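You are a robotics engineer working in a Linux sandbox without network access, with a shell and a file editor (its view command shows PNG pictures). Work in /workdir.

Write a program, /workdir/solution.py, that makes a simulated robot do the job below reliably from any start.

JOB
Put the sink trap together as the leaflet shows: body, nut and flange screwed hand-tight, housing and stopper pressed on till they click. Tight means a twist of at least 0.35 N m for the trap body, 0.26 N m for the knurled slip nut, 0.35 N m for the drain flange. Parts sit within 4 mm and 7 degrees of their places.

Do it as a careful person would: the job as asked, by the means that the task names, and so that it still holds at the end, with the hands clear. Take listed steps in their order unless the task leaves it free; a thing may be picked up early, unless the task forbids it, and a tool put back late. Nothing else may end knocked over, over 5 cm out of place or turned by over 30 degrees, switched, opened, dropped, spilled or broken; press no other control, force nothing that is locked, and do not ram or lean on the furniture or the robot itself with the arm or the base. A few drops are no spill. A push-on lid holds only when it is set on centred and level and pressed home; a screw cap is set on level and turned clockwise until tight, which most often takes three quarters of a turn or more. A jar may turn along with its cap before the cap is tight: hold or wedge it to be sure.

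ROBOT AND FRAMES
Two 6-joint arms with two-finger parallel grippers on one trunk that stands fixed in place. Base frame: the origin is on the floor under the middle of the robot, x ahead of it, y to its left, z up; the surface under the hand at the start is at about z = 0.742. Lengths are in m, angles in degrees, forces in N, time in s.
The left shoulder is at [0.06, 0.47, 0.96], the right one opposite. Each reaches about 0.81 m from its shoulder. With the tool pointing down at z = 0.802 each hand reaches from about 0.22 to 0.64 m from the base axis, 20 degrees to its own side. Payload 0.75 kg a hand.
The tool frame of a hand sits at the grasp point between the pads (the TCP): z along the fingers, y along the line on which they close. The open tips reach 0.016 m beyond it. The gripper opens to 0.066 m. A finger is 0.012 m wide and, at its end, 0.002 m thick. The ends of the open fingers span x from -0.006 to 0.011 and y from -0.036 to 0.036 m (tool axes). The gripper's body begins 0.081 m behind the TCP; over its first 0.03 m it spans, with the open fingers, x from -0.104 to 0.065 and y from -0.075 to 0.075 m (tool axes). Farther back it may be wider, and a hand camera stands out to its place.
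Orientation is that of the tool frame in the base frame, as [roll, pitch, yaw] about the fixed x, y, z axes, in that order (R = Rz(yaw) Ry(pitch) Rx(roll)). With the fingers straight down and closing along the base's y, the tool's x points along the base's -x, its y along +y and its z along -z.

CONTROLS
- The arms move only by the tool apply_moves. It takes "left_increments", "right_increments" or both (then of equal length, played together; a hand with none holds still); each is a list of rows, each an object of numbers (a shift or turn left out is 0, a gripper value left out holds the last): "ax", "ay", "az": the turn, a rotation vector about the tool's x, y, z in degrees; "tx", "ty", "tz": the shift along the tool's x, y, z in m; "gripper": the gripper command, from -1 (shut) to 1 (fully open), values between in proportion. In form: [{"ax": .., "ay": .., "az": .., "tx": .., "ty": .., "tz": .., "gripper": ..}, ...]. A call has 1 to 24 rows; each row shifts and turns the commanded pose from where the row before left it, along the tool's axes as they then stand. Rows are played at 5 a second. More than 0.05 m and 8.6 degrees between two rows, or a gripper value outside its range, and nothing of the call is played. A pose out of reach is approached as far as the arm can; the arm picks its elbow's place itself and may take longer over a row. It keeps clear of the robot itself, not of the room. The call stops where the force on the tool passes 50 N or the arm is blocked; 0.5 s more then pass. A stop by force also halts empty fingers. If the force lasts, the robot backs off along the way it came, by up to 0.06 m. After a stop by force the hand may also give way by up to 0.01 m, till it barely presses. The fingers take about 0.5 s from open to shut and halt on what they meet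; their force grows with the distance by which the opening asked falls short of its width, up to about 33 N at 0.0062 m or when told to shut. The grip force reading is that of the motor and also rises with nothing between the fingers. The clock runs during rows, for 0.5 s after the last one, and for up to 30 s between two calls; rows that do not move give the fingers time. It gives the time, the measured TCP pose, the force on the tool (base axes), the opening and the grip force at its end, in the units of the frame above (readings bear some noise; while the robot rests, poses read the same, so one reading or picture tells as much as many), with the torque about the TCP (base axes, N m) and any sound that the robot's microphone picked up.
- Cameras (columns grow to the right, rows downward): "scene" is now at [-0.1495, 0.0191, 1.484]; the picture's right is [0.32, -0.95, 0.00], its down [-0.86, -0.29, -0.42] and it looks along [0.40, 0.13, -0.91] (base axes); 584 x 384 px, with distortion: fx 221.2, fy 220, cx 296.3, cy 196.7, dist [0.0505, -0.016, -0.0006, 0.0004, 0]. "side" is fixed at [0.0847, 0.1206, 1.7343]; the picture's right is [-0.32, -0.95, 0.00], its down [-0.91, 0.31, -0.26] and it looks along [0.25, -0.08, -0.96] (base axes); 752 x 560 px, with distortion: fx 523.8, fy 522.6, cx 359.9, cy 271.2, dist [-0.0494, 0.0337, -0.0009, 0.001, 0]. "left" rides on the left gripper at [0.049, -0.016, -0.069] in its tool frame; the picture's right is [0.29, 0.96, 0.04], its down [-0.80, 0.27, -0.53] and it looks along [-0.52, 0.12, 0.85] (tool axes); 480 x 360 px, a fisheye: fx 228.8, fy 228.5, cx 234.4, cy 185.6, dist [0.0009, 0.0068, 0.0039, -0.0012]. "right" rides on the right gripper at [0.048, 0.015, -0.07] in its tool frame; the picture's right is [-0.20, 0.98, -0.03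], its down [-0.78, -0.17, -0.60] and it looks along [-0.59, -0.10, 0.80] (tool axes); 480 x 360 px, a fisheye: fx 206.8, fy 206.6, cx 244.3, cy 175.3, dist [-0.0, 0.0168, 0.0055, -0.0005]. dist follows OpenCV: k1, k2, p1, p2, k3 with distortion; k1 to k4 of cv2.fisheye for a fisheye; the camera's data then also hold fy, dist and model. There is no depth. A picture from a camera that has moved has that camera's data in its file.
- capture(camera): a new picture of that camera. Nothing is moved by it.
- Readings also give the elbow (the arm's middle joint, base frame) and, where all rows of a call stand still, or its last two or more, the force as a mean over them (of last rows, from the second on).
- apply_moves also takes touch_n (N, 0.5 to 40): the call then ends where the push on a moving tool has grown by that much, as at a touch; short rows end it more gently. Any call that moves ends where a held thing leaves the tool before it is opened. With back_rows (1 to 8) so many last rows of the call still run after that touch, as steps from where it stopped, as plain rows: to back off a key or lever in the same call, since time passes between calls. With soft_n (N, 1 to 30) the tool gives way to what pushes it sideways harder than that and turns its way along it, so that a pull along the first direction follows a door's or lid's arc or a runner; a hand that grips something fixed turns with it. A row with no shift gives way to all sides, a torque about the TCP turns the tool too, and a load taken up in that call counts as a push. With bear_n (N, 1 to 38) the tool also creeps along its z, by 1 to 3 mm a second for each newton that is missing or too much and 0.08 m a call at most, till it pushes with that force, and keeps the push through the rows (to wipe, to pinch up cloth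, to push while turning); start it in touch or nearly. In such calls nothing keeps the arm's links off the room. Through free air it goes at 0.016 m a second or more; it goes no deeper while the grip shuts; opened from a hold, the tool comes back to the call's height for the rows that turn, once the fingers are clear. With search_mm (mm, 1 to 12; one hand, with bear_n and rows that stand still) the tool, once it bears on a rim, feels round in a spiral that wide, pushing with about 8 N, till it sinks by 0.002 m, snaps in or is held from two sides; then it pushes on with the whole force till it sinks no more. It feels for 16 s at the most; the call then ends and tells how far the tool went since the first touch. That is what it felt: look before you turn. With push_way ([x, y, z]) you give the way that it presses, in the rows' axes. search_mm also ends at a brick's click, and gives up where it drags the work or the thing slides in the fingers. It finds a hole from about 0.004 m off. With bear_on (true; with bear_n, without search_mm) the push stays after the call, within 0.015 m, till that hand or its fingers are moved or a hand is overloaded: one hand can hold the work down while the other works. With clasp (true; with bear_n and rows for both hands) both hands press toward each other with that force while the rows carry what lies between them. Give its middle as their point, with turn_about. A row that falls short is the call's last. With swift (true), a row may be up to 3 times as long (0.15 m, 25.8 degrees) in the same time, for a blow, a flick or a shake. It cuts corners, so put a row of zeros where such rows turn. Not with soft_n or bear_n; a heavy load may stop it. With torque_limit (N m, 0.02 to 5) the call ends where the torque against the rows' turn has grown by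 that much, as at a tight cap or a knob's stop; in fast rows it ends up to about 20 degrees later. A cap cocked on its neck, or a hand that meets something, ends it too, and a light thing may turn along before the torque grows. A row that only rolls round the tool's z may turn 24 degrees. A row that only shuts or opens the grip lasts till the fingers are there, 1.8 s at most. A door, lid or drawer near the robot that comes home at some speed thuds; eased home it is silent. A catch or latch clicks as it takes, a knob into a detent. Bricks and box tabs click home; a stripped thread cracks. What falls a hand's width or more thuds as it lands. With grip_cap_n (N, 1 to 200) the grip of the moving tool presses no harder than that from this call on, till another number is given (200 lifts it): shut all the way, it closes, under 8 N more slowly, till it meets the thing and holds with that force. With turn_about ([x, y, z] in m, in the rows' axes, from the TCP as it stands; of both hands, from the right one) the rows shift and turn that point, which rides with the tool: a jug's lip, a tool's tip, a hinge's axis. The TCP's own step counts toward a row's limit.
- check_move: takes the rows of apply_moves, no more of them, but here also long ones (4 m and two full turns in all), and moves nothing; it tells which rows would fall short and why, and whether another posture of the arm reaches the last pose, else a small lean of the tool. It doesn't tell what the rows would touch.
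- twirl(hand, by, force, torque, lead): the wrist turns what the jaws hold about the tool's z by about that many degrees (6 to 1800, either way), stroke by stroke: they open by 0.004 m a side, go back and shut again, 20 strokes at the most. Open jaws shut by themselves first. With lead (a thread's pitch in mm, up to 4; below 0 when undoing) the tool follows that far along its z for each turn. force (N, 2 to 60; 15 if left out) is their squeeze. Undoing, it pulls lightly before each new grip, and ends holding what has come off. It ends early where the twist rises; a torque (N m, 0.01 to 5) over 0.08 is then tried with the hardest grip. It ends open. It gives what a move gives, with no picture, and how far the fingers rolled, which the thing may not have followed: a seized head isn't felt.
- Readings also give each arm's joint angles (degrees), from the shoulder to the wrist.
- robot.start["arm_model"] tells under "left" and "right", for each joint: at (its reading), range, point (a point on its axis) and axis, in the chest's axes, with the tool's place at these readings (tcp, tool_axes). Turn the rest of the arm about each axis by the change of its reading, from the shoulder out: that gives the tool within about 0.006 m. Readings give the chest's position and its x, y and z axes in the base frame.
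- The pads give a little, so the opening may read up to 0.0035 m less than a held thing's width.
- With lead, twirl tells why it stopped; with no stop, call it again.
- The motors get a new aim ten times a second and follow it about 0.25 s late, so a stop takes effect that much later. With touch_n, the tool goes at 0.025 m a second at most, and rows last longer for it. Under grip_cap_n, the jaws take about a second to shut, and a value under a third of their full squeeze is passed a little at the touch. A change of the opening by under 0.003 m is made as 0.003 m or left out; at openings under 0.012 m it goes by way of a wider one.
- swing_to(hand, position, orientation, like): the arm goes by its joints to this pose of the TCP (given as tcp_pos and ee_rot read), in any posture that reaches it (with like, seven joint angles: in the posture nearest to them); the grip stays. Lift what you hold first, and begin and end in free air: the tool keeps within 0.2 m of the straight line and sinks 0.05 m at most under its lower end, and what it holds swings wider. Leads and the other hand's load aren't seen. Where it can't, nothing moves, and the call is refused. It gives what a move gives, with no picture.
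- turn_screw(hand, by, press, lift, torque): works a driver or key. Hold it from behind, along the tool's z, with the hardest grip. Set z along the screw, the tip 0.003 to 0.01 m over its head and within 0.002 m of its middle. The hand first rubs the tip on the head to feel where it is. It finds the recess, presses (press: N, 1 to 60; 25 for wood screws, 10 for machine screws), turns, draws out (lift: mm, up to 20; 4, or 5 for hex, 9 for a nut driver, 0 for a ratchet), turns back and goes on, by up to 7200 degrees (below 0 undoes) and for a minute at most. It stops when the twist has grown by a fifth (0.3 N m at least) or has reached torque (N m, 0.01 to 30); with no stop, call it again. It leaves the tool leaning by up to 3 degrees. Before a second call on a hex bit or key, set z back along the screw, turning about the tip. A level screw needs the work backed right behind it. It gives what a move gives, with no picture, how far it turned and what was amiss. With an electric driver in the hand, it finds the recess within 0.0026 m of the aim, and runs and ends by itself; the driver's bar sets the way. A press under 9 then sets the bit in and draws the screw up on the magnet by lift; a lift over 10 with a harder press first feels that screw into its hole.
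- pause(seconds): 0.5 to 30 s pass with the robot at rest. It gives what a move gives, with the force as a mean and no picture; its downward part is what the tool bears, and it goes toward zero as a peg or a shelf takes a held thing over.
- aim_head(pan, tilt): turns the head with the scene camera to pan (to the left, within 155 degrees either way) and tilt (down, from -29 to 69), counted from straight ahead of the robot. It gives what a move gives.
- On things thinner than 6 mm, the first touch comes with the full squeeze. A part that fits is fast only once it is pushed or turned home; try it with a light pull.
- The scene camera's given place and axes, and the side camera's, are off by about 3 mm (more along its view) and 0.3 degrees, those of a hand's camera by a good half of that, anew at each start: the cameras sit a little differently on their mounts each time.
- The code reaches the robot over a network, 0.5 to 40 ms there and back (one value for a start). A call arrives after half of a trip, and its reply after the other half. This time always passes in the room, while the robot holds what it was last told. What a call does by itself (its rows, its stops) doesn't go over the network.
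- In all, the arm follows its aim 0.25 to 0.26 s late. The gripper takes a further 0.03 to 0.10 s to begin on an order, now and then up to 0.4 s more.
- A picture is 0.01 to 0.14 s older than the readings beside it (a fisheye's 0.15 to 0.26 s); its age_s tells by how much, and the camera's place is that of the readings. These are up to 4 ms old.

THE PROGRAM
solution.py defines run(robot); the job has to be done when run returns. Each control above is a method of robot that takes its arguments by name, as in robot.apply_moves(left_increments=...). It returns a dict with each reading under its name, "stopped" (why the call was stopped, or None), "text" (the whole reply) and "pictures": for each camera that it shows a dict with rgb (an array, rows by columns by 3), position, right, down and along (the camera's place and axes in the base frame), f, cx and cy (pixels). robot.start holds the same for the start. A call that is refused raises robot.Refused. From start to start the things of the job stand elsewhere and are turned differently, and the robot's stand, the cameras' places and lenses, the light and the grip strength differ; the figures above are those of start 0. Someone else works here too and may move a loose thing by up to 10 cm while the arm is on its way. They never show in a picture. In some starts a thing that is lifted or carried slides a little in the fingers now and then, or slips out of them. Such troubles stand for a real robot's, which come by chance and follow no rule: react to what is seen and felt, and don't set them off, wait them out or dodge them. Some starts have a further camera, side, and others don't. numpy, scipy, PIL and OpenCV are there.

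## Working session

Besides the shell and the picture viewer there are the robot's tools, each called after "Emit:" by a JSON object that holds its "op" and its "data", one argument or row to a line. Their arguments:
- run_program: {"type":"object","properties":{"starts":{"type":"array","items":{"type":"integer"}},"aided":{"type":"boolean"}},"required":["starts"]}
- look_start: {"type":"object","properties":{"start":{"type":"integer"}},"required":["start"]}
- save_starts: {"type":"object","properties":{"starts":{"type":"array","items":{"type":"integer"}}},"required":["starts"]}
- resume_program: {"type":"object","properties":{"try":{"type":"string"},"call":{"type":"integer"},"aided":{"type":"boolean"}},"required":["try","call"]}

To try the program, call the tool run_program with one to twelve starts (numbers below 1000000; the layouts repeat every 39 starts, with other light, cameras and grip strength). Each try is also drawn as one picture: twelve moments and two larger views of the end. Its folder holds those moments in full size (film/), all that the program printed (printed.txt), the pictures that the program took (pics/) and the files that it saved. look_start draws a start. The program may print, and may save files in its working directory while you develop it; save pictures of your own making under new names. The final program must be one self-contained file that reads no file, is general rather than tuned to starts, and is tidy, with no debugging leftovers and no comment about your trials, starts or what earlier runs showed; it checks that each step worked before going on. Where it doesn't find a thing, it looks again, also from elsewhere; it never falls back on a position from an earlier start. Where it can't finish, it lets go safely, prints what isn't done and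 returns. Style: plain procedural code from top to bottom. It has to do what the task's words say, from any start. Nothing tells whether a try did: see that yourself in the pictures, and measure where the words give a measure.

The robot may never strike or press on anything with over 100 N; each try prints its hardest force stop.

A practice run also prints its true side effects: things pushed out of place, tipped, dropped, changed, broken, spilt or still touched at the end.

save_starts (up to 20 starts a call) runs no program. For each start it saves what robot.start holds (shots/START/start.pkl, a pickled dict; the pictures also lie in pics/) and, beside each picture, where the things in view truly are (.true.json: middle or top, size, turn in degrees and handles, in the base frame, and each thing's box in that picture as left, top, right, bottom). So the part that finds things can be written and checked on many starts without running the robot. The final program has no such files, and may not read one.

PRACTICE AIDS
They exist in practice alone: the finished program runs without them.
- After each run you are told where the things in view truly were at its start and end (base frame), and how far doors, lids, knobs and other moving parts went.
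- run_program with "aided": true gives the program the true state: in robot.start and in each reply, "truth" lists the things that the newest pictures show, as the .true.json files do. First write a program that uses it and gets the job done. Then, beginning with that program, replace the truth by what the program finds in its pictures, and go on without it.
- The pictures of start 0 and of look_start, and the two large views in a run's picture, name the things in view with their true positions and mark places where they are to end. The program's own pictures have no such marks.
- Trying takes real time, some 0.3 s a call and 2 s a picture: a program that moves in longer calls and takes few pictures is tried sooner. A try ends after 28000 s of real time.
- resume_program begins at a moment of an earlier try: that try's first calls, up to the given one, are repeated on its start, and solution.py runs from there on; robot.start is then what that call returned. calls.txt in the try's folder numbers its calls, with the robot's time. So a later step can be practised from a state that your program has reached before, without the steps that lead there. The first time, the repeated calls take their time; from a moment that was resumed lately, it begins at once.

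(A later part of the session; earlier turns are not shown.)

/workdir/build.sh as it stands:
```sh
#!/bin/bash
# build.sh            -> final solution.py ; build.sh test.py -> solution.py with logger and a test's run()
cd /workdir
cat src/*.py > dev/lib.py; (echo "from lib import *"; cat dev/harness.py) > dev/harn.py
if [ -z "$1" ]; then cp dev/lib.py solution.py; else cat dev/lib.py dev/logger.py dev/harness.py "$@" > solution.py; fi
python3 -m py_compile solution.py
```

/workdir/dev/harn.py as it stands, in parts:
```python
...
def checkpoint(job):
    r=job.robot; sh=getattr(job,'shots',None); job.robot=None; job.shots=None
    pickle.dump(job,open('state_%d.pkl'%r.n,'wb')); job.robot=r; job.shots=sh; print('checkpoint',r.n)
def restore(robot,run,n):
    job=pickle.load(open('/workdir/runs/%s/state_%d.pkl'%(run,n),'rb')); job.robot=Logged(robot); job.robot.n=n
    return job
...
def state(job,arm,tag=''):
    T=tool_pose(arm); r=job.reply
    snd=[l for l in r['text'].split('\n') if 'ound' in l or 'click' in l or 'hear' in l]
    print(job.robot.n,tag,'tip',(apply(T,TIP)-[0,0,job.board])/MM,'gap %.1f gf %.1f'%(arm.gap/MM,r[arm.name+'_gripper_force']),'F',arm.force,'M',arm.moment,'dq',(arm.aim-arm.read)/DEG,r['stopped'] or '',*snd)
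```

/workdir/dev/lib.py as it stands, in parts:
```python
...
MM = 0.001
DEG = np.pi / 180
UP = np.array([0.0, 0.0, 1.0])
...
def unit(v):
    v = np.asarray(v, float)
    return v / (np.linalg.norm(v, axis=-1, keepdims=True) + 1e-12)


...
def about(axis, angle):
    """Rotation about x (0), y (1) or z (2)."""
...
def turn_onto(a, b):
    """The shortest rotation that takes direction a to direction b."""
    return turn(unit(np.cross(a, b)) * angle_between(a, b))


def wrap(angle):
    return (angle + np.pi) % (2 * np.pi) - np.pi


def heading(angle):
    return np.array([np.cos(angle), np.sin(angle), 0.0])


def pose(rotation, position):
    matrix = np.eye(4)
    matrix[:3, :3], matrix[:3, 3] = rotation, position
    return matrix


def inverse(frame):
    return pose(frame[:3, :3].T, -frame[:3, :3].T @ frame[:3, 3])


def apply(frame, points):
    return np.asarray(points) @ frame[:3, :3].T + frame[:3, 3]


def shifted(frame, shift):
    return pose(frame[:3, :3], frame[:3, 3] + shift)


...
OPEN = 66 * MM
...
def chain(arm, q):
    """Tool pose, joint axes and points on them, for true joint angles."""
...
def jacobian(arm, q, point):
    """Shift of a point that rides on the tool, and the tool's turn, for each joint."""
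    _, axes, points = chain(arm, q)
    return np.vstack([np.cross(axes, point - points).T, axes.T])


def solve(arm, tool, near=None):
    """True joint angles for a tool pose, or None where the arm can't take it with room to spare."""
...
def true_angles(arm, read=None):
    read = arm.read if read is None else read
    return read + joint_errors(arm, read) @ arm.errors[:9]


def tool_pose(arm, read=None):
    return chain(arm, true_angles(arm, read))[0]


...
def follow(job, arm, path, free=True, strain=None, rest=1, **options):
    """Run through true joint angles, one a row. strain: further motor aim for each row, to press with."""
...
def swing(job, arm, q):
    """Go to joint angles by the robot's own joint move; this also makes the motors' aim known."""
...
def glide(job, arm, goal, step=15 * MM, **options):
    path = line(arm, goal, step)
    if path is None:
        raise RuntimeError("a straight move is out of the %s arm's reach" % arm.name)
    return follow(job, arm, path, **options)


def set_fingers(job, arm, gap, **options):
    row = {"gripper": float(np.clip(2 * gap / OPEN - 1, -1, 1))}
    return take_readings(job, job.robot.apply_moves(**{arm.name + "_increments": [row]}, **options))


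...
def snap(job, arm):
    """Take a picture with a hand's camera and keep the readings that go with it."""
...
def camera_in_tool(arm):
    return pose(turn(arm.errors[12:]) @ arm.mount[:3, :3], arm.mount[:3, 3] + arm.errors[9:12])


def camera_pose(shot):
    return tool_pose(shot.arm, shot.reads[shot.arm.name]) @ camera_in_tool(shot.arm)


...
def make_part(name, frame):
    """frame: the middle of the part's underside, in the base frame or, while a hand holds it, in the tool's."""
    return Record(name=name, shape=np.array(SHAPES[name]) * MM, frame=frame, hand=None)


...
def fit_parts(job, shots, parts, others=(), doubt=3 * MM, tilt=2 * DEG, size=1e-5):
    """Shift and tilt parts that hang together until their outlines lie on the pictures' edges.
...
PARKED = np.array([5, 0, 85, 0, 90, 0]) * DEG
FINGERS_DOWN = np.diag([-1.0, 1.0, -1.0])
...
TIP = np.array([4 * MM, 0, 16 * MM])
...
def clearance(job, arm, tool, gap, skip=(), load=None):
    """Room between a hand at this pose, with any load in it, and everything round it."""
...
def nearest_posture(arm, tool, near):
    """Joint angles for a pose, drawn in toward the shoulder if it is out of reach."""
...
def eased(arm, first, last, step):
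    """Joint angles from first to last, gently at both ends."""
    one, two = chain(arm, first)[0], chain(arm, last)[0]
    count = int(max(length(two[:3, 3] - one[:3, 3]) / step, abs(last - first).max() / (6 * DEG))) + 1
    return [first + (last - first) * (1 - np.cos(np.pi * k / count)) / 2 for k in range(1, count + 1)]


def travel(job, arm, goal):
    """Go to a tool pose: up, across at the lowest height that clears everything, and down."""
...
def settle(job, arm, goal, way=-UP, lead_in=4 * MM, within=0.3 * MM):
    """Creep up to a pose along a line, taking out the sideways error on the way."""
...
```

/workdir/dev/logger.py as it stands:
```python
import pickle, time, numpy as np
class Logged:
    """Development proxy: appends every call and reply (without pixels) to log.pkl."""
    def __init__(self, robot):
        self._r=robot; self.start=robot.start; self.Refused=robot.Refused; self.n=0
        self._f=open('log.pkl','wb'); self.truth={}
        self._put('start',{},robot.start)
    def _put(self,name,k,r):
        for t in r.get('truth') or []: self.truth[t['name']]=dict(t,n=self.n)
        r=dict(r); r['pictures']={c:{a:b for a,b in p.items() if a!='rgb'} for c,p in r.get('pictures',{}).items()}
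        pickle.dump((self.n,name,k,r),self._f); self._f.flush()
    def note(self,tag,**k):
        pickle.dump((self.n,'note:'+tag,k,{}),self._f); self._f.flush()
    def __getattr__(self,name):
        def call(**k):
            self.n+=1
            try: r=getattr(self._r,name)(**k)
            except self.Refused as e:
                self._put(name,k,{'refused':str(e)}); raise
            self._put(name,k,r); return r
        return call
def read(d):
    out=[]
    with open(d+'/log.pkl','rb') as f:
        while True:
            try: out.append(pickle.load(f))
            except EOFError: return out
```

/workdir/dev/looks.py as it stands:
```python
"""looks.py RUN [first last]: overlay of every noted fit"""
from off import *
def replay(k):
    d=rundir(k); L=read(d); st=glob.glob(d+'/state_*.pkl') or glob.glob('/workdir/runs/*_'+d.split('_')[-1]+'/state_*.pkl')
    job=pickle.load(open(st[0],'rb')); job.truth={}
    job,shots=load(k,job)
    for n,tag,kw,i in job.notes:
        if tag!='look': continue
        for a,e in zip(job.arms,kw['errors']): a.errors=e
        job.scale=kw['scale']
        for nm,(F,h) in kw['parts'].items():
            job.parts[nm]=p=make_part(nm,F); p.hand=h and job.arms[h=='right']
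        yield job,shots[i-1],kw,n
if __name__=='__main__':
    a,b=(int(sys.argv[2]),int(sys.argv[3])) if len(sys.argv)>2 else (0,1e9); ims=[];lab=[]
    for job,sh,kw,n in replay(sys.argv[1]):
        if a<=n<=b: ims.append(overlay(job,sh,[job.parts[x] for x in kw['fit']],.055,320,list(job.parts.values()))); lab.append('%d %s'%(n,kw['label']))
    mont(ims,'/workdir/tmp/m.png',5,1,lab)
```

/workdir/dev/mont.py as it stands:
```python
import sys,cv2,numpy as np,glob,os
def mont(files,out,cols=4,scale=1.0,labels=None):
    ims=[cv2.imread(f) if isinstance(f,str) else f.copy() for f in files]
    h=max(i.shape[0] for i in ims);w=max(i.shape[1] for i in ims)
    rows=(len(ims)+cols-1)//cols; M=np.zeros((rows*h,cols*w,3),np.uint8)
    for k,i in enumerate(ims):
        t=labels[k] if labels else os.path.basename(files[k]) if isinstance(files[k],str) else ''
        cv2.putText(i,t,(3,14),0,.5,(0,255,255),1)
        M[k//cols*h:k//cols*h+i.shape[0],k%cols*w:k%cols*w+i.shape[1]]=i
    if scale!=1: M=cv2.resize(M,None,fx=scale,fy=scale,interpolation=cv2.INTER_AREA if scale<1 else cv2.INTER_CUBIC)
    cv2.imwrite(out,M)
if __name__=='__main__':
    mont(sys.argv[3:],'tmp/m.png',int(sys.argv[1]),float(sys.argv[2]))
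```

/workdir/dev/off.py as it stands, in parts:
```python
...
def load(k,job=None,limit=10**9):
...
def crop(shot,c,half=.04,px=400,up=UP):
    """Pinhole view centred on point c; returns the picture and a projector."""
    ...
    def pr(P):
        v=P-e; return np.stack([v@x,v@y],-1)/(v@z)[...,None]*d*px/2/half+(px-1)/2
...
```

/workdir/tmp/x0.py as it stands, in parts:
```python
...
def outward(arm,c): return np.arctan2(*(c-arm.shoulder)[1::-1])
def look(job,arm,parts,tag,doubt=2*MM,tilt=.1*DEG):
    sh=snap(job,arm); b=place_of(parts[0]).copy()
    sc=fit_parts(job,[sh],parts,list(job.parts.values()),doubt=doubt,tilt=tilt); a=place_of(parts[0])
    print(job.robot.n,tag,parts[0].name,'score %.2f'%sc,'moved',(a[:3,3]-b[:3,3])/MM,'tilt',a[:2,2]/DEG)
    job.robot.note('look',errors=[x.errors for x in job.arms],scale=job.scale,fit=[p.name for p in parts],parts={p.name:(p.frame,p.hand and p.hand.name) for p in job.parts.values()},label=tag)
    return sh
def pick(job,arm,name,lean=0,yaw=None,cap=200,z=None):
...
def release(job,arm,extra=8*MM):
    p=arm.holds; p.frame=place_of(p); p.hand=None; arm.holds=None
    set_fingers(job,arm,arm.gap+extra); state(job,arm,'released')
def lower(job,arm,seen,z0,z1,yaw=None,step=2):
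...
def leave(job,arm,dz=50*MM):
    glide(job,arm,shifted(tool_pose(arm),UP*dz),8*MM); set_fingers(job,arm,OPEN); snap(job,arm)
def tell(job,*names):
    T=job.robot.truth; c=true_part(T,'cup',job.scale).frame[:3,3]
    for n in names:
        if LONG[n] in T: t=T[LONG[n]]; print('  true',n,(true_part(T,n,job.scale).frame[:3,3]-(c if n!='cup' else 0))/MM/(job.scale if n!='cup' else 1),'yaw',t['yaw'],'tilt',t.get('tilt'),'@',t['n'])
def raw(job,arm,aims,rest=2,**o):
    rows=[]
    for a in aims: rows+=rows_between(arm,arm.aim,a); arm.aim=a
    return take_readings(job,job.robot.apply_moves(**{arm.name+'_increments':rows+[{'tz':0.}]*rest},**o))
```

View /workdir/tmp/m.png

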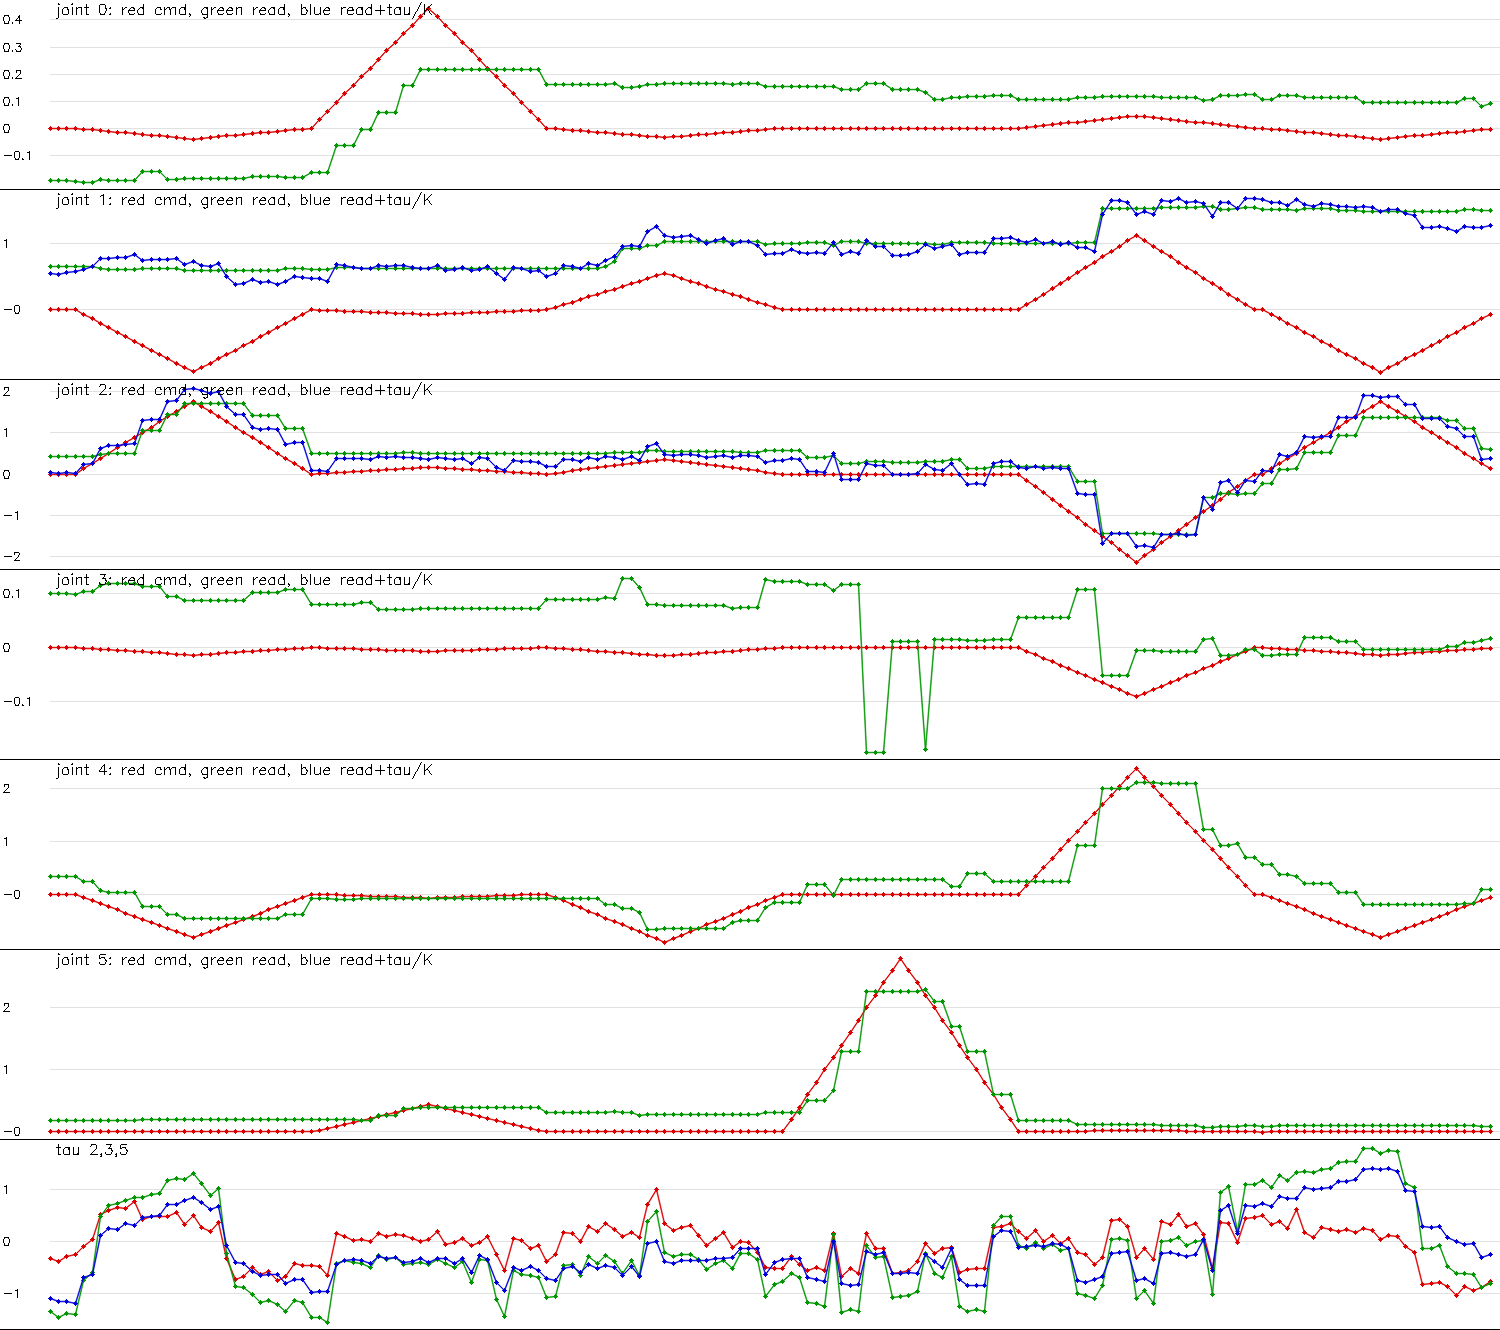

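```bash
cd /workdir && cat >> tmp/x0.py <<'E'
K=np.array([43,200,200,78,37,10.4])
def pick_ring(job,arm,name,lean,yaw,z):
    p=job.parts[name]; side=np.sign(arm.mount[1,3])
    def G():
        Rm=about(2,yaw*DEG)@about(1,-lean*DEG)@FINGERS_DOWN
        w=p.frame[:3,3]-side*Rm[:,1]*p.shape[0,:2].mean()*job.scale+UP*(z+4.5*np.sin(lean*DEG))*MM
        return pose(Rm,w-Rm@TIP)
    set_fingers(job,arm,16*MM); travel(job,arm,shifted(G(),UP*20*MM)); look(job,arm,[p],'pre')
    print('miss',settle(job,arm,G(),within=.6*MM)/MM); look(job,arm,[p],'down')
    set_fingers(job,arm,0,grip_cap_n=200); raw(job,arm,[],3); state(job,arm,'shut')
    p.frame=inverse(tool_pose(arm))@p.frame; p.hand=arm; arm.holds=p
    look(job,arm,[p],'gripped',tilt=10*DEG)
    glide(job,arm,shifted(tool_pose(arm),UP*25*MM),5*MM); state(job,arm,'lifted')
    look(job,arm,[p],'lifted',tilt=10*DEG,doubt=3*MM); print('in hand',p.frame[:3,3]/MM,p.frame[:3,2])
def lower_ring(job,arm,seen,top,tilt):
    p=arm.holds; seen=[job.parts[n] for n in seen]; side=np.sign(p.frame[1,3])
    def P(dz,off):
        c=seen[0].frame[:3,3].copy(); c[2]+=seen[0].shape[-1,3]*job.scale
        Rm=about(2,outward(arm,c))@FINGERS_DOWN; far=side*Rm[:,1]
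        Rm=turn_onto(Rm@p.frame[:3,2],unit(UP+far*np.tan(tilt*DEG)))@Rm
        T=pose(Rm,c+far*off*MM-Rm@p.frame[:3,3]); low=min(apply(T,TIP+[d,0,0])[2] for d in(-.0045,.0045))
        return shifted(T,UP*(c[2]+dz*MM-low))
    travel(job,arm,P(25,3)); look(job,arm,[p],'hover',tilt=10*DEG); look(job,arm,seen,'target')
    for dz,off in((14,3),(9,3),(6,2),(4,.5),(2,-.5),(.5,-1)):
        glide(job,arm,P(dz,off),2*MM); print(dz,off,'miss',(apply(tool_pose(arm),TIP)-apply(P(dz,off),TIP))/MM)
        if dz in(9,4,.5): look(job,arm,[p],'dz%g'%dz,tilt=10*DEG)
def seat(job,arm,name,z):
    p=job.parts[name]; p.frame=pose(turn_onto(p.frame[:3,2],UP)@p.frame[:3,:3],job.parts['cup'].frame[:3,3]+UP*z*MM*job.scale); look(job,arm,[p],'seat')
def spin(job,arm,deg,step,f=0,show=True):
    for k in range(int(abs(deg/step))):
        raw(job,arm,[arm.aim+np.eye(6)[5]*step*DEG],1)
        if show: state(job,arm,'roll %.0f'%(arm.read[5]/DEG))
        if abs(arm.moment[2])>.6: return True
def push(job,arm,f):
    J=jacobian(arm,true_angles(arm),apply(tool_pose(arm),TIP)); raw(job,arm,[arm.aim-J[2]*f/K]); state(job,arm,'push %g'%f)
E
cat > tmp/e8.py <<'E'
def run(robot):
    job=restore(robot,'011_start2',128); L,R=job.arms
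    pick_ring(job,L,'gasket',15,-90,0); checkpoint(job); lower_ring(job,L,['cup'],52,10); release(job,L); look(job,L,[job.parts['gasket']],'open'); leave(job,L,20*MM); seat(job,L,'gasket',40); tell(job,'cup','gasket')
    travel(job,L,chain(L,PARKED)[0]); checkpoint(job)
    pick(job,R,'body'); checkpoint(job); lower(job,R,['cup'],52,48); snap(job,R); tell(job,'cup','body'); checkpoint(job)
    push(job,R,4)
    for k in range(4): spin(job,R,40,10); snap(job,R); tell(job,'cup','body')
    checkpoint(job)
E
./build.sh tmp/x0.py tmp/e8.py
```

```text
(no output)
```

Emit:
{"op": "resume_program", "data": {
  "try": "011_start2",
  "call": 128,
  "aided": true
}}

```text
start 2: the program ran to its end; ended at 230 s after 84 calls; force stops 0; side effects: trap body is still touched; picture: runs/014_start2/film.png
truly, at the start (base frame, m): trap cup middle [0.419, -0.024, 0.779], turned -100.0 degrees; hair strainer middle [0.484, -0.032, 0.781], turned 93.0 degrees; black gasket middle [0.4, 0.291, 0.76], turned -69.0 degrees; inlet pipe middle [0.552, 0.211, 0.791], turned -22.0 degrees; blue slip washer middle [0.393, 0.201, 0.762], turned 109.0 degrees; red basin seal middle [0.385, 0.122, 0.762], turned -94.0 degrees; trap body middle [0.345, -0.085, 0.781], turned -104.0 degrees; knurled slip nut middle [0.561, 0.022, 0.761], turned 38.0 degrees; brass drain housing middle [0.553, -0.133, 0.772], turned 160.0 degrees; drain flange middle [0.487, -0.179, 0.762], turned -21.0 degrees; pop-up stopper middle [0.271, -0.243, 0.76], turned -157.0 degrees; plumbing board middle [0.442, -0.003, 0.752], turned -94.0 degrees; sink trap leaflet middle [0.754, -0.028, 0.878], turned -91.0 degrees
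truly, at the end (base frame, m): trap cup middle [0.43, -0.028, 0.779], turned -170.0 degrees; hair strainer middle [0.43, -0.026, 0.789], turned 16.0 degrees; black gasket middle [0.431, -0.029, 0.802], turned -117.0 degrees; inlet pipe middle [0.552, 0.211, 0.791], turned -22.0 degrees; blue slip washer middle [0.393, 0.201, 0.762], turned 109.0 degrees; red basin seal middle [0.385, 0.122, 0.762], turned -94.0 degrees; trap body middle [0.421, -0.023, 0.834], turned 87.0 degrees; knurled slip nut middle [0.561, 0.023, 0.761], turned 38.0 degrees; brass drain housing middle [0.553, -0.133, 0.772], turned 160.0 degrees; drain flange middle [0.487, -0.179, 0.762], turned -21.0 degrees; pop-up stopper middle [0.271, -0.243, 0.76], turned -157.0 degrees; plumbing board middle [0.442, -0.003, 0.752], turned -94.0 degrees; sink trap leaflet middle [0.754, -0.028, 0.878], turned -91.0 degrees
  0.03  0.35 -0.13 -0.34  1.06] 
195 roll 24 tip [421.77 -18.84 101.62] gap 40.0 gf 30.8 F [-2.20 -1.40  8.20] M [ 0.00 -0.02  0.11] dq [-0.26 -0.01  0.39 -0.40 -0.27  1.36] 
196 roll 34 tip [422.99 -18.94 101.57] gap 40.0 gf 30.3 F [ 1.10  1.80  7.70] M [-0.15  0.01  0.19] dq [-0.25  0.17  0.04 -0.01  0.09  1.70] 
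  true cup [427.00 -19.00 751.57] yaw -110.0 tilt 0 @ 197
  true body [-5.41  1.07 51.08] yaw -148.0 tilt 5 @ 197
198 roll 44 tip [425.38 -20.08 101.64] gap 40.0 gf 30.6 F [ 3.00  1.70  9.40] M [-0.14  0.02  0.17] dq [ 0.02  0.14  0.10  0.07  0.07  1.44] 
199 roll 54 tip [427.34 -21.36 101.36] gap 40.0 gf 30.6 F [-1.20 -3.00  7.60] M [-0.14 -0.09  0.20] dq [ 0.30  0.21 -0.08  0.07  0.15  1.52] 
200 roll 64 tip [428.49 -21.75 101.42] gap 40.0 gf 30.1 F [-0.10 -1.70  7.30] M [-0.13  0.04  0.16] dq [ 0.36  0.22 -0.09  0.28  0.10  1.15] 
201 roll 75 tip [428.01 -21.03  99.44] gap 39.9 gf 30.2 F [-3.90 -4.70  6.10] M [ 0.08 -0.16  0.12] dq [ 0.33 -0.13  0.20  0.21 -0.15  0.74] 
  true cup [430.00 -26.00 751.57] yaw -142.0 tilt 0 @ 202
  true body [-3.74  3.38 50.13] yaw 169.0 tilt 4 @ 202
203 roll 85 tip [428.38 -20.33  99.35] gap 39.8 gf 29.6 F [-2.60 -5.60  5.30] M [ 0.19 -0.05  0.05] dq [ 0.35 -0.19  0.30  0.12 -0.21  0.65] 
204 roll 95 tip [429.28 -20.02  98.97] gap 39.6 gf 29.8 F [  1.50   0.00  11.80] M [ 0.07 -0.03  0.12] dq [ 0.40 -0.11  0.09  0.09  0.02  0.93] 
205 roll 104 tip [429.96 -19.54  99.04] gap 39.6 gf 29.2 F [ 1.20  0.70  5.40] M [-0.02 -0.10  0.12] dq [ 0.37 -0.14  0.16  0.20 -0.01  1.06] 
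206 roll 114 tip [430.59 -18.72  99.12] gap 39.6 gf 29.5 F [-2.80 -4.10  5.10] M [ 0.10 -0.31  0.15] dq [ 0.31 -0.09  0.08  0.27  0.16  1.38] 
  true cup [429.00 -26.00 751.57] yaw -145.0 tilt 0 @ 207
  true body [-1.44  4.38 50.13] yaw 128.0 tilt 4 @ 207
208 roll 124 tip [432.33 -18.89  98.96] gap 39.6 gf 29.5 F [ 4.60  3.60  7.30] M [-0.06 -0.25  0.18] dq [ 0.30 -0.31  0.46  0.57 -0.03  1.18] 
209 roll 134 tip [434.23 -19.17  98.39] gap 39.6 gf 29.1 F [ 1.00 -1.40  5.00] M [-0.01 -0.39  0.15] dq [ 0.45 -0.21  0.17  0.49  0.37  1.45] 
210 roll 145 tip [435.23 -20.85  99.17] gap 39.6 gf 29.1 F [-1.80 -5.30  5.10] M [ 0.10 -0.23  0.06] dq [ 0.60 -0.21  0.32  0.41 -0.09  0.74] 
211 roll 154 tip [437.01 -21.01  99.00] gap 39.6 gf 29.2 F [-0.80 -2.70  5.10] M [ 0.05 -0.31  0.13] dq [ 0.70 -0.25  0.36  0.38  0.09  1.03] 
  true cup [430.00 -28.00 751.57] yaw -170.0 tilt 0 @ 212
  true body [  1.66   4.21  50.13] yaw 87.0 tilt 4 @ 212
checkpoint 212
```

```bash
cd /workdir && head -50 runs/014_start2/printed.txt | cut -c1-190; python3 dev/looks.py 14
```

```text
131 pre gasket score 0.61 moved [ 0.60 -0.26  0.83] tilt [ 0.01  0.00]
miss [ 0.04 -0.31  0.19]
138 down gasket score 0.55 moved [ 0.11  0.03 -0.29] tilt [ 0.02  0.01]
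140 shut tip [ 433.04  290.62    8.83] gap 2.5 gf 30.9 F [-0.21 -0.30  0.04] M [-0.06  0.12  0.02] dq [ 0.26 -1.26 -0.30 -0.33 -0.04  0.90] 
141 gripped gasket score 0.50 moved [ 0.38  3.47  0.60] tilt [ 3.44 -0.22]
142 lifted tip [ 433.53  290.09   33.28] gap 2.3 gf 31.0 F [-0.30  0.60 -2.80] M [-0.02 -0.09  0.06] dq [ 0.28 -1.88 -0.74  0.09  0.45 -0.00] 
143 lifted gasket score 0.58 moved [-0.04  0.28 -1.00] tilt [ 2.46 -0.03]
in hand [  7.69 -26.11  16.76] [-0.26  0.04 -0.96]
checkpoint 143
145 hover gasket score 0.59 moved [-0.04  0.15 -0.36] tilt [-7.58 -6.66]
146 target cup score 0.47 moved [ 0.58 -0.09 -1.94] tilt [-0.03  0.02]
14 3 miss [-0.41 -0.20  0.16]
9 3 miss [-0.44 -0.31 -3.85]
149 dz9 gasket score 0.58 moved [ 0.18  0.34 -1.20] tilt [-9.90 -8.73]
6 2 miss [ 0.55  0.43  0.29]
4 0.5 miss [-0.11 -0.12  1.77]
152 dz4 gasket score 0.45 moved [-0.29  0.33 -0.54] tilt [-5.56 -7.16]
2 -0.5 miss [-0.82  0.24 -0.71]
0.5 -1 miss [-1.10 -0.31  0.72]
155 dz0.5 gasket score 0.42 moved [-0.65  0.43  1.07] tilt [-6.27 -6.08]
156 released tip [447.04 -12.05  56.74] gap 10.3 gf 0.5 F [ 3.58 -5.27 -0.42] M [ 0.09  0.13  0.00] dq [ 0.08 -2.27  0.34 -0.14 -0.37  0.17] 
157 open gasket score 0.44 moved [-0.78 -1.26  0.06] tilt [-6.26 -6.08]
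161 seat gasket score 0.28 moved [ 3.46 -0.72  0.83] tilt [-0.00  0.00]
  true cup [424.00 -20.00 751.57] yaw -99.0 tilt 0 @ 161
  true gasket [-0.95  0.95 47.25] yaw -43.0 tilt 9 @ 161
checkpoint 163
167 pre body score 0.41 moved [-1.13  0.28  1.73] tilt [ 0.00  0.00]
miss [ 0.98  0.20 -0.44]
176 shut w=41.1 tip [336.48 -82.99  48.71] gap 40.3 gf 31.0 F [ 1.89  3.90 -0.32] M [-0.11  0.14 -0.02] dq [-0.19 -1.92 -0.07 -0.08 -0.10 -0.04] 
177 gripped body score 0.39 moved [-0.39  1.13 -0.73] tilt [ 0.19 -0.71]
178 lifted tip [336.86 -84.36  69.54] gap 40.3 gf 31.2 F [ 0.40  1.30 -5.40] M [ 0.11  0.00 -0.01] dq [-0.06 -2.47 -0.63 -0.02 -0.00  0.08] 
179 lifted body score 0.34 moved [ 1.41 -0.12 -0.23] tilt [-1.13 -0.15]
in hand [ 1.70 -0.84 65.40] [ 0.02  0.02 -1.00]
checkpoint 179
181 hover body score 0.33 moved [-0.67 -0.93  0.02] tilt [ 0.66  1.25]
182 target cup score 0.27 moved [ 1.72  1.98  0.62] tilt [-0.03  0.02]
miss [ 0.06  0.26 -0.20]
188 z 52 at [  0.22   0.16  53.51] tip [423.85 -22.93 104.32] gap 40.3 gf 31.4 F [-5.50 -4.70 -0.20] M [ 0.03 -0.07  0.00] dq [-0.16 -0.43 -0.74 -0.04  0.07 -0.07] 
189 z 50 at [  0.24   0.19  53.52] tip [423.84 -22.94 104.32] gap 40.3 gf 31.1 F [-1.00 -2.20  1.10] M [-0.19  0.09  0.01] dq [-0.17 -0.33 -0.49 -0.04 -0.21 -0.08] 
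190 z 48 at [  0.74   0.56  53.52] tip [424.36 -22.73 104.32] gap 40.3 gf 30.9 F [-0.30 -0.10  7.30] M [-0.30  0.11 -0.05] dq [-0.14 -0.30 -0.15 -0.04 -0.46 -0.08] 
  true cup [424.00 -20.00 751.57] yaw -98.0 tilt 1 @ 191
  true body [-3.07 -1.59 52.03] yaw -108.0 tilt 1 @ 191
checkpoint 191
192 push 4 tip [423.78 -22.60 103.62] gap 40.2 gf 31.0 F [-1.52 -0.46 13.50] M [-0.17 -0.04  0.00] dq [-0.19  0.51 -0.22 -0.05 -0.19 -0.06] 
193 roll 5 tip [423.05 -20.83 103.44] gap 40.2 gf 31.1 F [-3.40 -3.60  9.70] M [ 0.02 -0.11  0.05] dq [-0.28  0.10  0.53 -0.10 -0.55  0.75] 
194 roll 14 tip [422.72 -20.39 101.85] gap 40.0 gf 31.1 F [-0.70 -0.10  9.70] M [-0.20  0.07  0.13] dq [-0.25  0.03  0.35 -0.13 -0.34  1.06] 
195 roll 24 tip [421.77 -18.84 101.62] gap 40.0 gf 30.8 F [-2.20 -1.40  8.20] M [ 0.00 -0.02  0.11] dq [-0.26 -0.01  0.39 -0.40 -0.27  1.36] 
196 roll 34 tip [422.99 -18.94 101.57] gap 40.0 gf 30.3 F [ 1.10  1.80  7.70] M [-0.15  0.01  0.19] dq [-0.25  0.17  0.04 -0.01  0.09  1.70] 
  true cup [427.00 -19.00 751.57] yaw -110.0 tilt 0 @ 197
  true body [-5.41  1.07 51.08] yaw -148.0 tilt 5 @ 197
```

View /workdir/tmp/m.png

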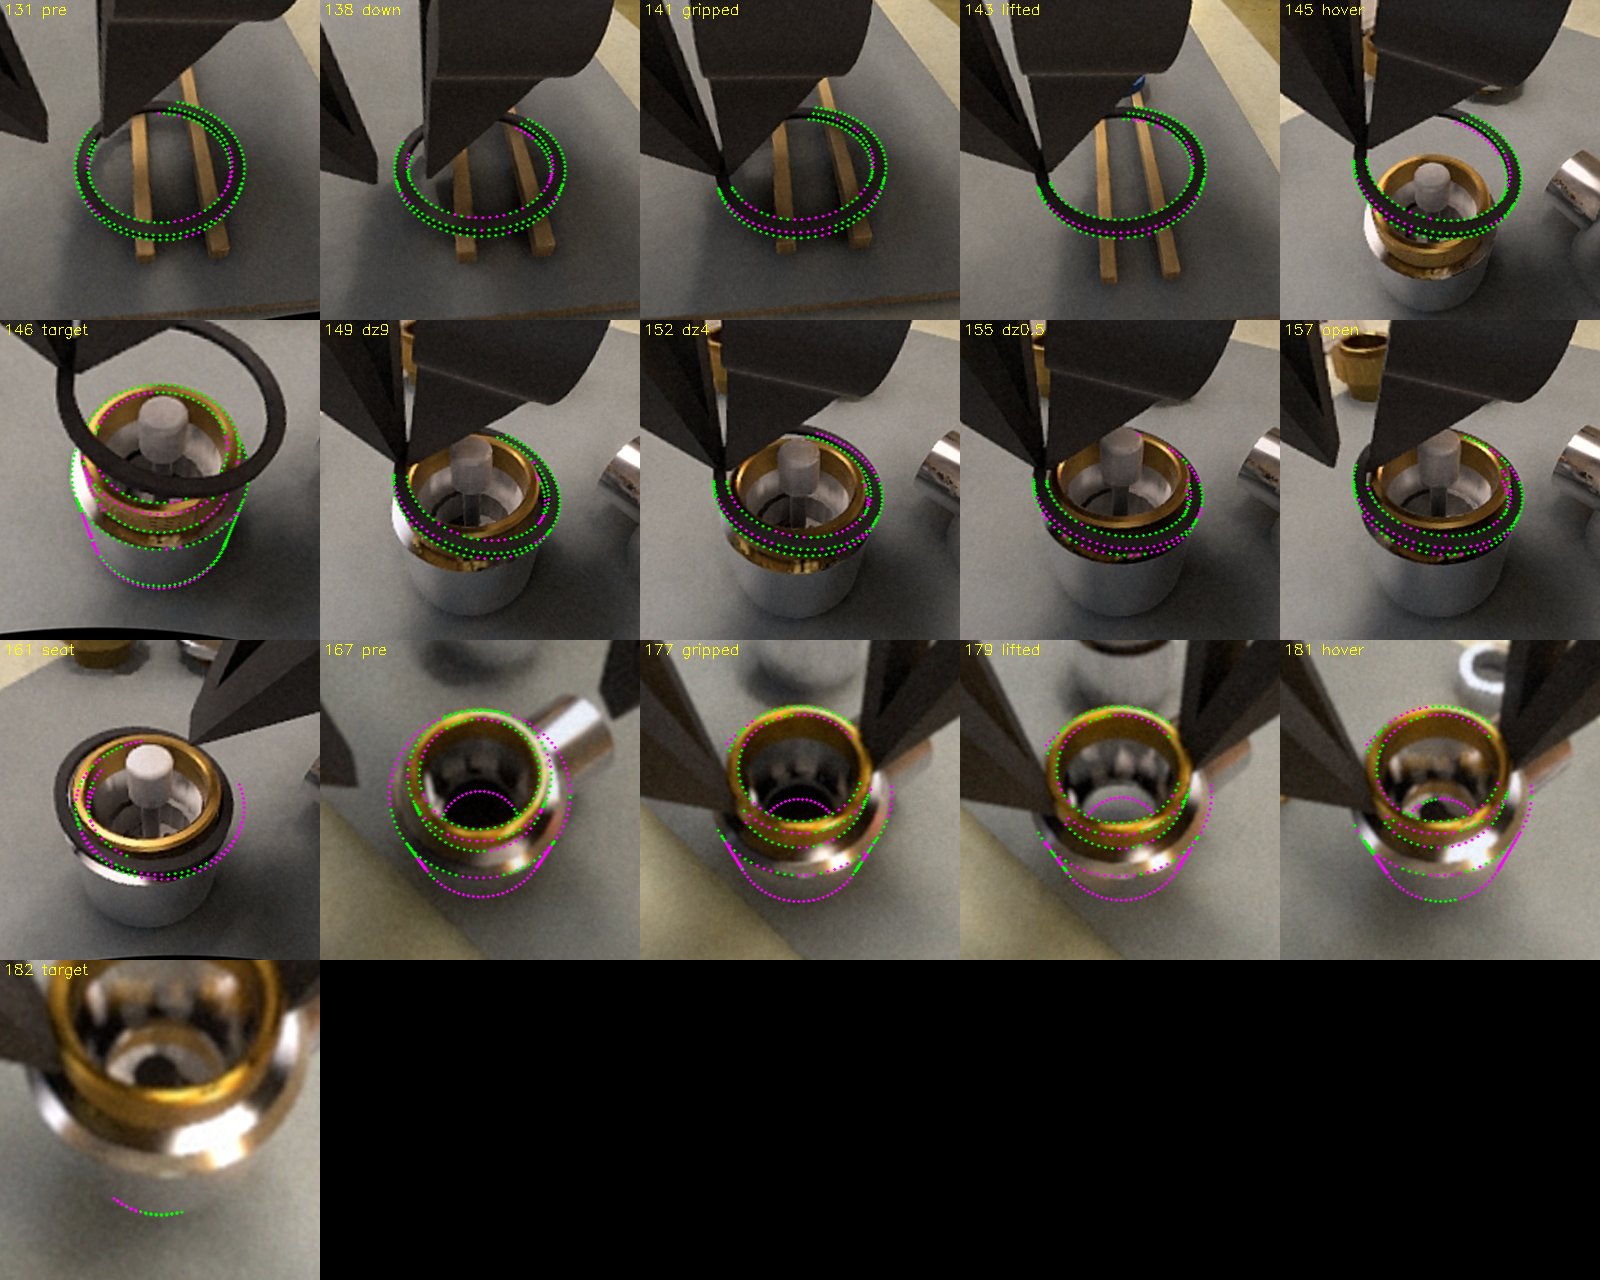

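```bash
cd /workdir && cat > tmp/e9.py <<'E'
def run(robot):
    job=restore(robot,'009_start2',88); L,R=job.arms
    for arm,names in((R,['cup','body','nut','housing','flange','stopper']),(L,['strainer','pipe','washer','seal','gasket'])):
        for n in names:
            p=job.parts[n]; c=apply(p.frame,UP*p.shape[-1,3]*.6)
            for el in (10,25,45,65):
                got=[]
                for d in(.09,.11,.13,.16):
                  for az in range(0,360,15):
                    if len(got)>=2 or any(abs(wrap((az-g)*DEG))<.8 for g in got): continue
                    h=heading(az*DEG); eye=c+d*(-h*np.cos(el*DEG)+UP*np.sin(el*DEG))
                    cam=camera_in_tool(arm)
                    Rm=Rotation.align_vectors([unit(c-eye),UP],[unit([-.12,-cam[1,3]*4,1]),[-1,0,0]],[np.inf,1])[0].as_matrix(); T=pose(Rm,eye-Rm@cam[:3,3])
                    q=solve(arm,T)
                    if q is None or abs(q[3])>1.5 or abs(q[4])<.2 or clearance(job,arm,T,OPEN)<.006 or apply(T,TIP)[2]<job.board+.012: continue
                    got.append(az)
                    q1=nearest_posture(arm,shifted(T,UP*.1),q); swing(job,arm,q1); follow(job,arm,eased(arm,q1,q,.02),rest=3); snap(job,arm); job.robot.note('part',name=n,el=el); follow(job,arm,eased(arm,q,q1,.03))
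        swing(job,arm,PARKED)
E
./build.sh tmp/x0.py tmp/e9.py
```

```text
(no output)
```

Emit:
{"op": "resume_program", "data": {
  "try": "009_start2",
  "call": 88
}}

```text
start 2: the program crashed; ended at 302 s after 137 calls; force stops 0; side effects: none; picture: runs/015_start2/film.png
truly, at the start (base frame, m): trap cup middle [0.419, -0.024, 0.779], turned -100.0 degrees; hair strainer middle [0.484, -0.032, 0.781], turned 93.0 degrees; black gasket middle [0.4, 0.291, 0.76], turned -69.0 degrees; inlet pipe middle [0.552, 0.211, 0.791], turned -22.0 degrees; blue slip washer middle [0.393, 0.201, 0.762], turned 109.0 degrees; red basin seal middle [0.385, 0.122, 0.762], turned -94.0 degrees; trap body middle [0.345, -0.085, 0.781], turned -104.0 degrees; knurled slip nut middle [0.561, 0.022, 0.761], turned 38.0 degrees; brass drain housing middle [0.553, -0.133, 0.772], turned 160.0 degrees; drain flange middle [0.487, -0.179, 0.762], turned -21.0 degrees; pop-up stopper middle [0.271, -0.243, 0.76], turned -157.0 degrees; plumbing board middle [0.442, -0.003, 0.752], turned -94.0 degrees; sink trap leaflet middle [0.754, -0.028, 0.878], turned -91.0 degrees
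truly, at the end (base frame, m): trap cup middle [0.419, -0.024, 0.779], turned -100.0 degrees; hair strainer middle [0.484, -0.032, 0.781], turned 93.0 degrees; black gasket middle [0.4, 0.291, 0.76], turned -69.0 degrees; inlet pipe middle [0.552, 0.211, 0.791], turned -22.0 degrees; blue slip washer middle [0.393, 0.201, 0.762], turned 109.0 degrees; red basin seal middle [0.385, 0.122, 0.762], turned -94.0 degrees; trap body middle [0.345, -0.085, 0.781], turned -104.0 degrees; knurled slip nut middle [0.561, 0.022, 0.761], turned 38.0 degrees; brass drain housing middle [0.553, -0.133, 0.772], turned 160.0 degrees; drain flange middle [0.487, -0.179, 0.762], turned -21.0 degrees; pop-up stopper middle [0.271, -0.243, 0.76], turned -157.0 degrees; plumbing board middle [0.442, -0.003, 0.752], turned -94.0 degrees; sink trap leaflet middle [0.754, -0.028, 0.878], turned -91.0 degrees; coral towel middle [0.594, -0.549, 0.767], its own corners [[0.561, -0.434, 0.752], [0.516, -0.539, 0.752], [0.488, -0.656, 0.753], [0.592, -0.455, 0.788]], 29% lying open
Traceback (most recent call last):
  File "solution.py", line 921, in run
    q1=nearest_posture(arm,shifted(T,UP*.1),q); swing(job,arm,q1); follow(job,arm,eased(arm,q1,q,.02),rest=3); snap(job,arm); job.robot.note('part',name=n,el=el); follow(job,arm,eased(arm,q,q1,.03))
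                                                ~~~~~^^^^^^^^^^^^
  File "solution.py", line 242, in swing
    take_readings(job, job.robot.swing_to(
                       ~~~~~~~~~~~~~~~~~~^
  File "solution.py", line 766, in call
    try: r=getattr(self._r,name)(**k)
           ~~~~~~~~~~~~~~~~~~~~~^^^^^
Refused: it found no way there; nothing moved
```

```bash
cd /workdir && cat > tmp/g3.py <<'E'
import sys; sys.path.insert(0,'/workdir/dev')
from off import *
job=pickle.load(open('runs/009_start2/state_88.pkl','rb')); job.truth={}
job,shots=load(15,job); V={}
for n,tag,kw,i in job.notes: shots[i-1].el=kw['el']; V.setdefault(kw['name'],[]).append(shots[i-1])
for n in V: job.parts[n]=make_part(n,job.parts[n].frame)
if __name__=='__main__':
    ims=[];lab=[]
    for n in sys.argv[1:]:
        p=job.parts[n]; print(n,[s.el for s in V[n]],fit_parts(job,V[n],[p],list(job.parts.values()),tilt=.1*DEG))
        for s in [V[n][k] for k in (0,1,2,len(V[n])//2+1)]:
            c=apply(p.frame,UP*p.shape[-1,3]*.55); im,pr=crop(s,c,.04,400)
            x=unit(np.cross(c-camera_pose(s)[:3,3],UP))
            for i,o,l,h in p.shape*job.scale:
                cv2.polylines(im,[np.round(pr(p.frame[:3,3]+np.array([x*r+UP*z for r,z in((i,l),(o,l),(o,h),(i,h))]))).astype(np.int32)],True,(255,0,255),1)
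            ims.append(im); lab.append('%s %d'%(n,s.el))
    mont(ims,'tmp/m.png',4,1,lab)
E
python3 tmp/g3.py cup body housing
```

```text
cup [10, 10, 25, 25, 45, 45, 65, 65] 0.35985416771121526
body [10, 10, 25, 25, 45, 45, 65, 65] 0.33186919600029247
housing [10, 10, 25, 25, 45, 45, 65, 65] 0.3620550091713766
```

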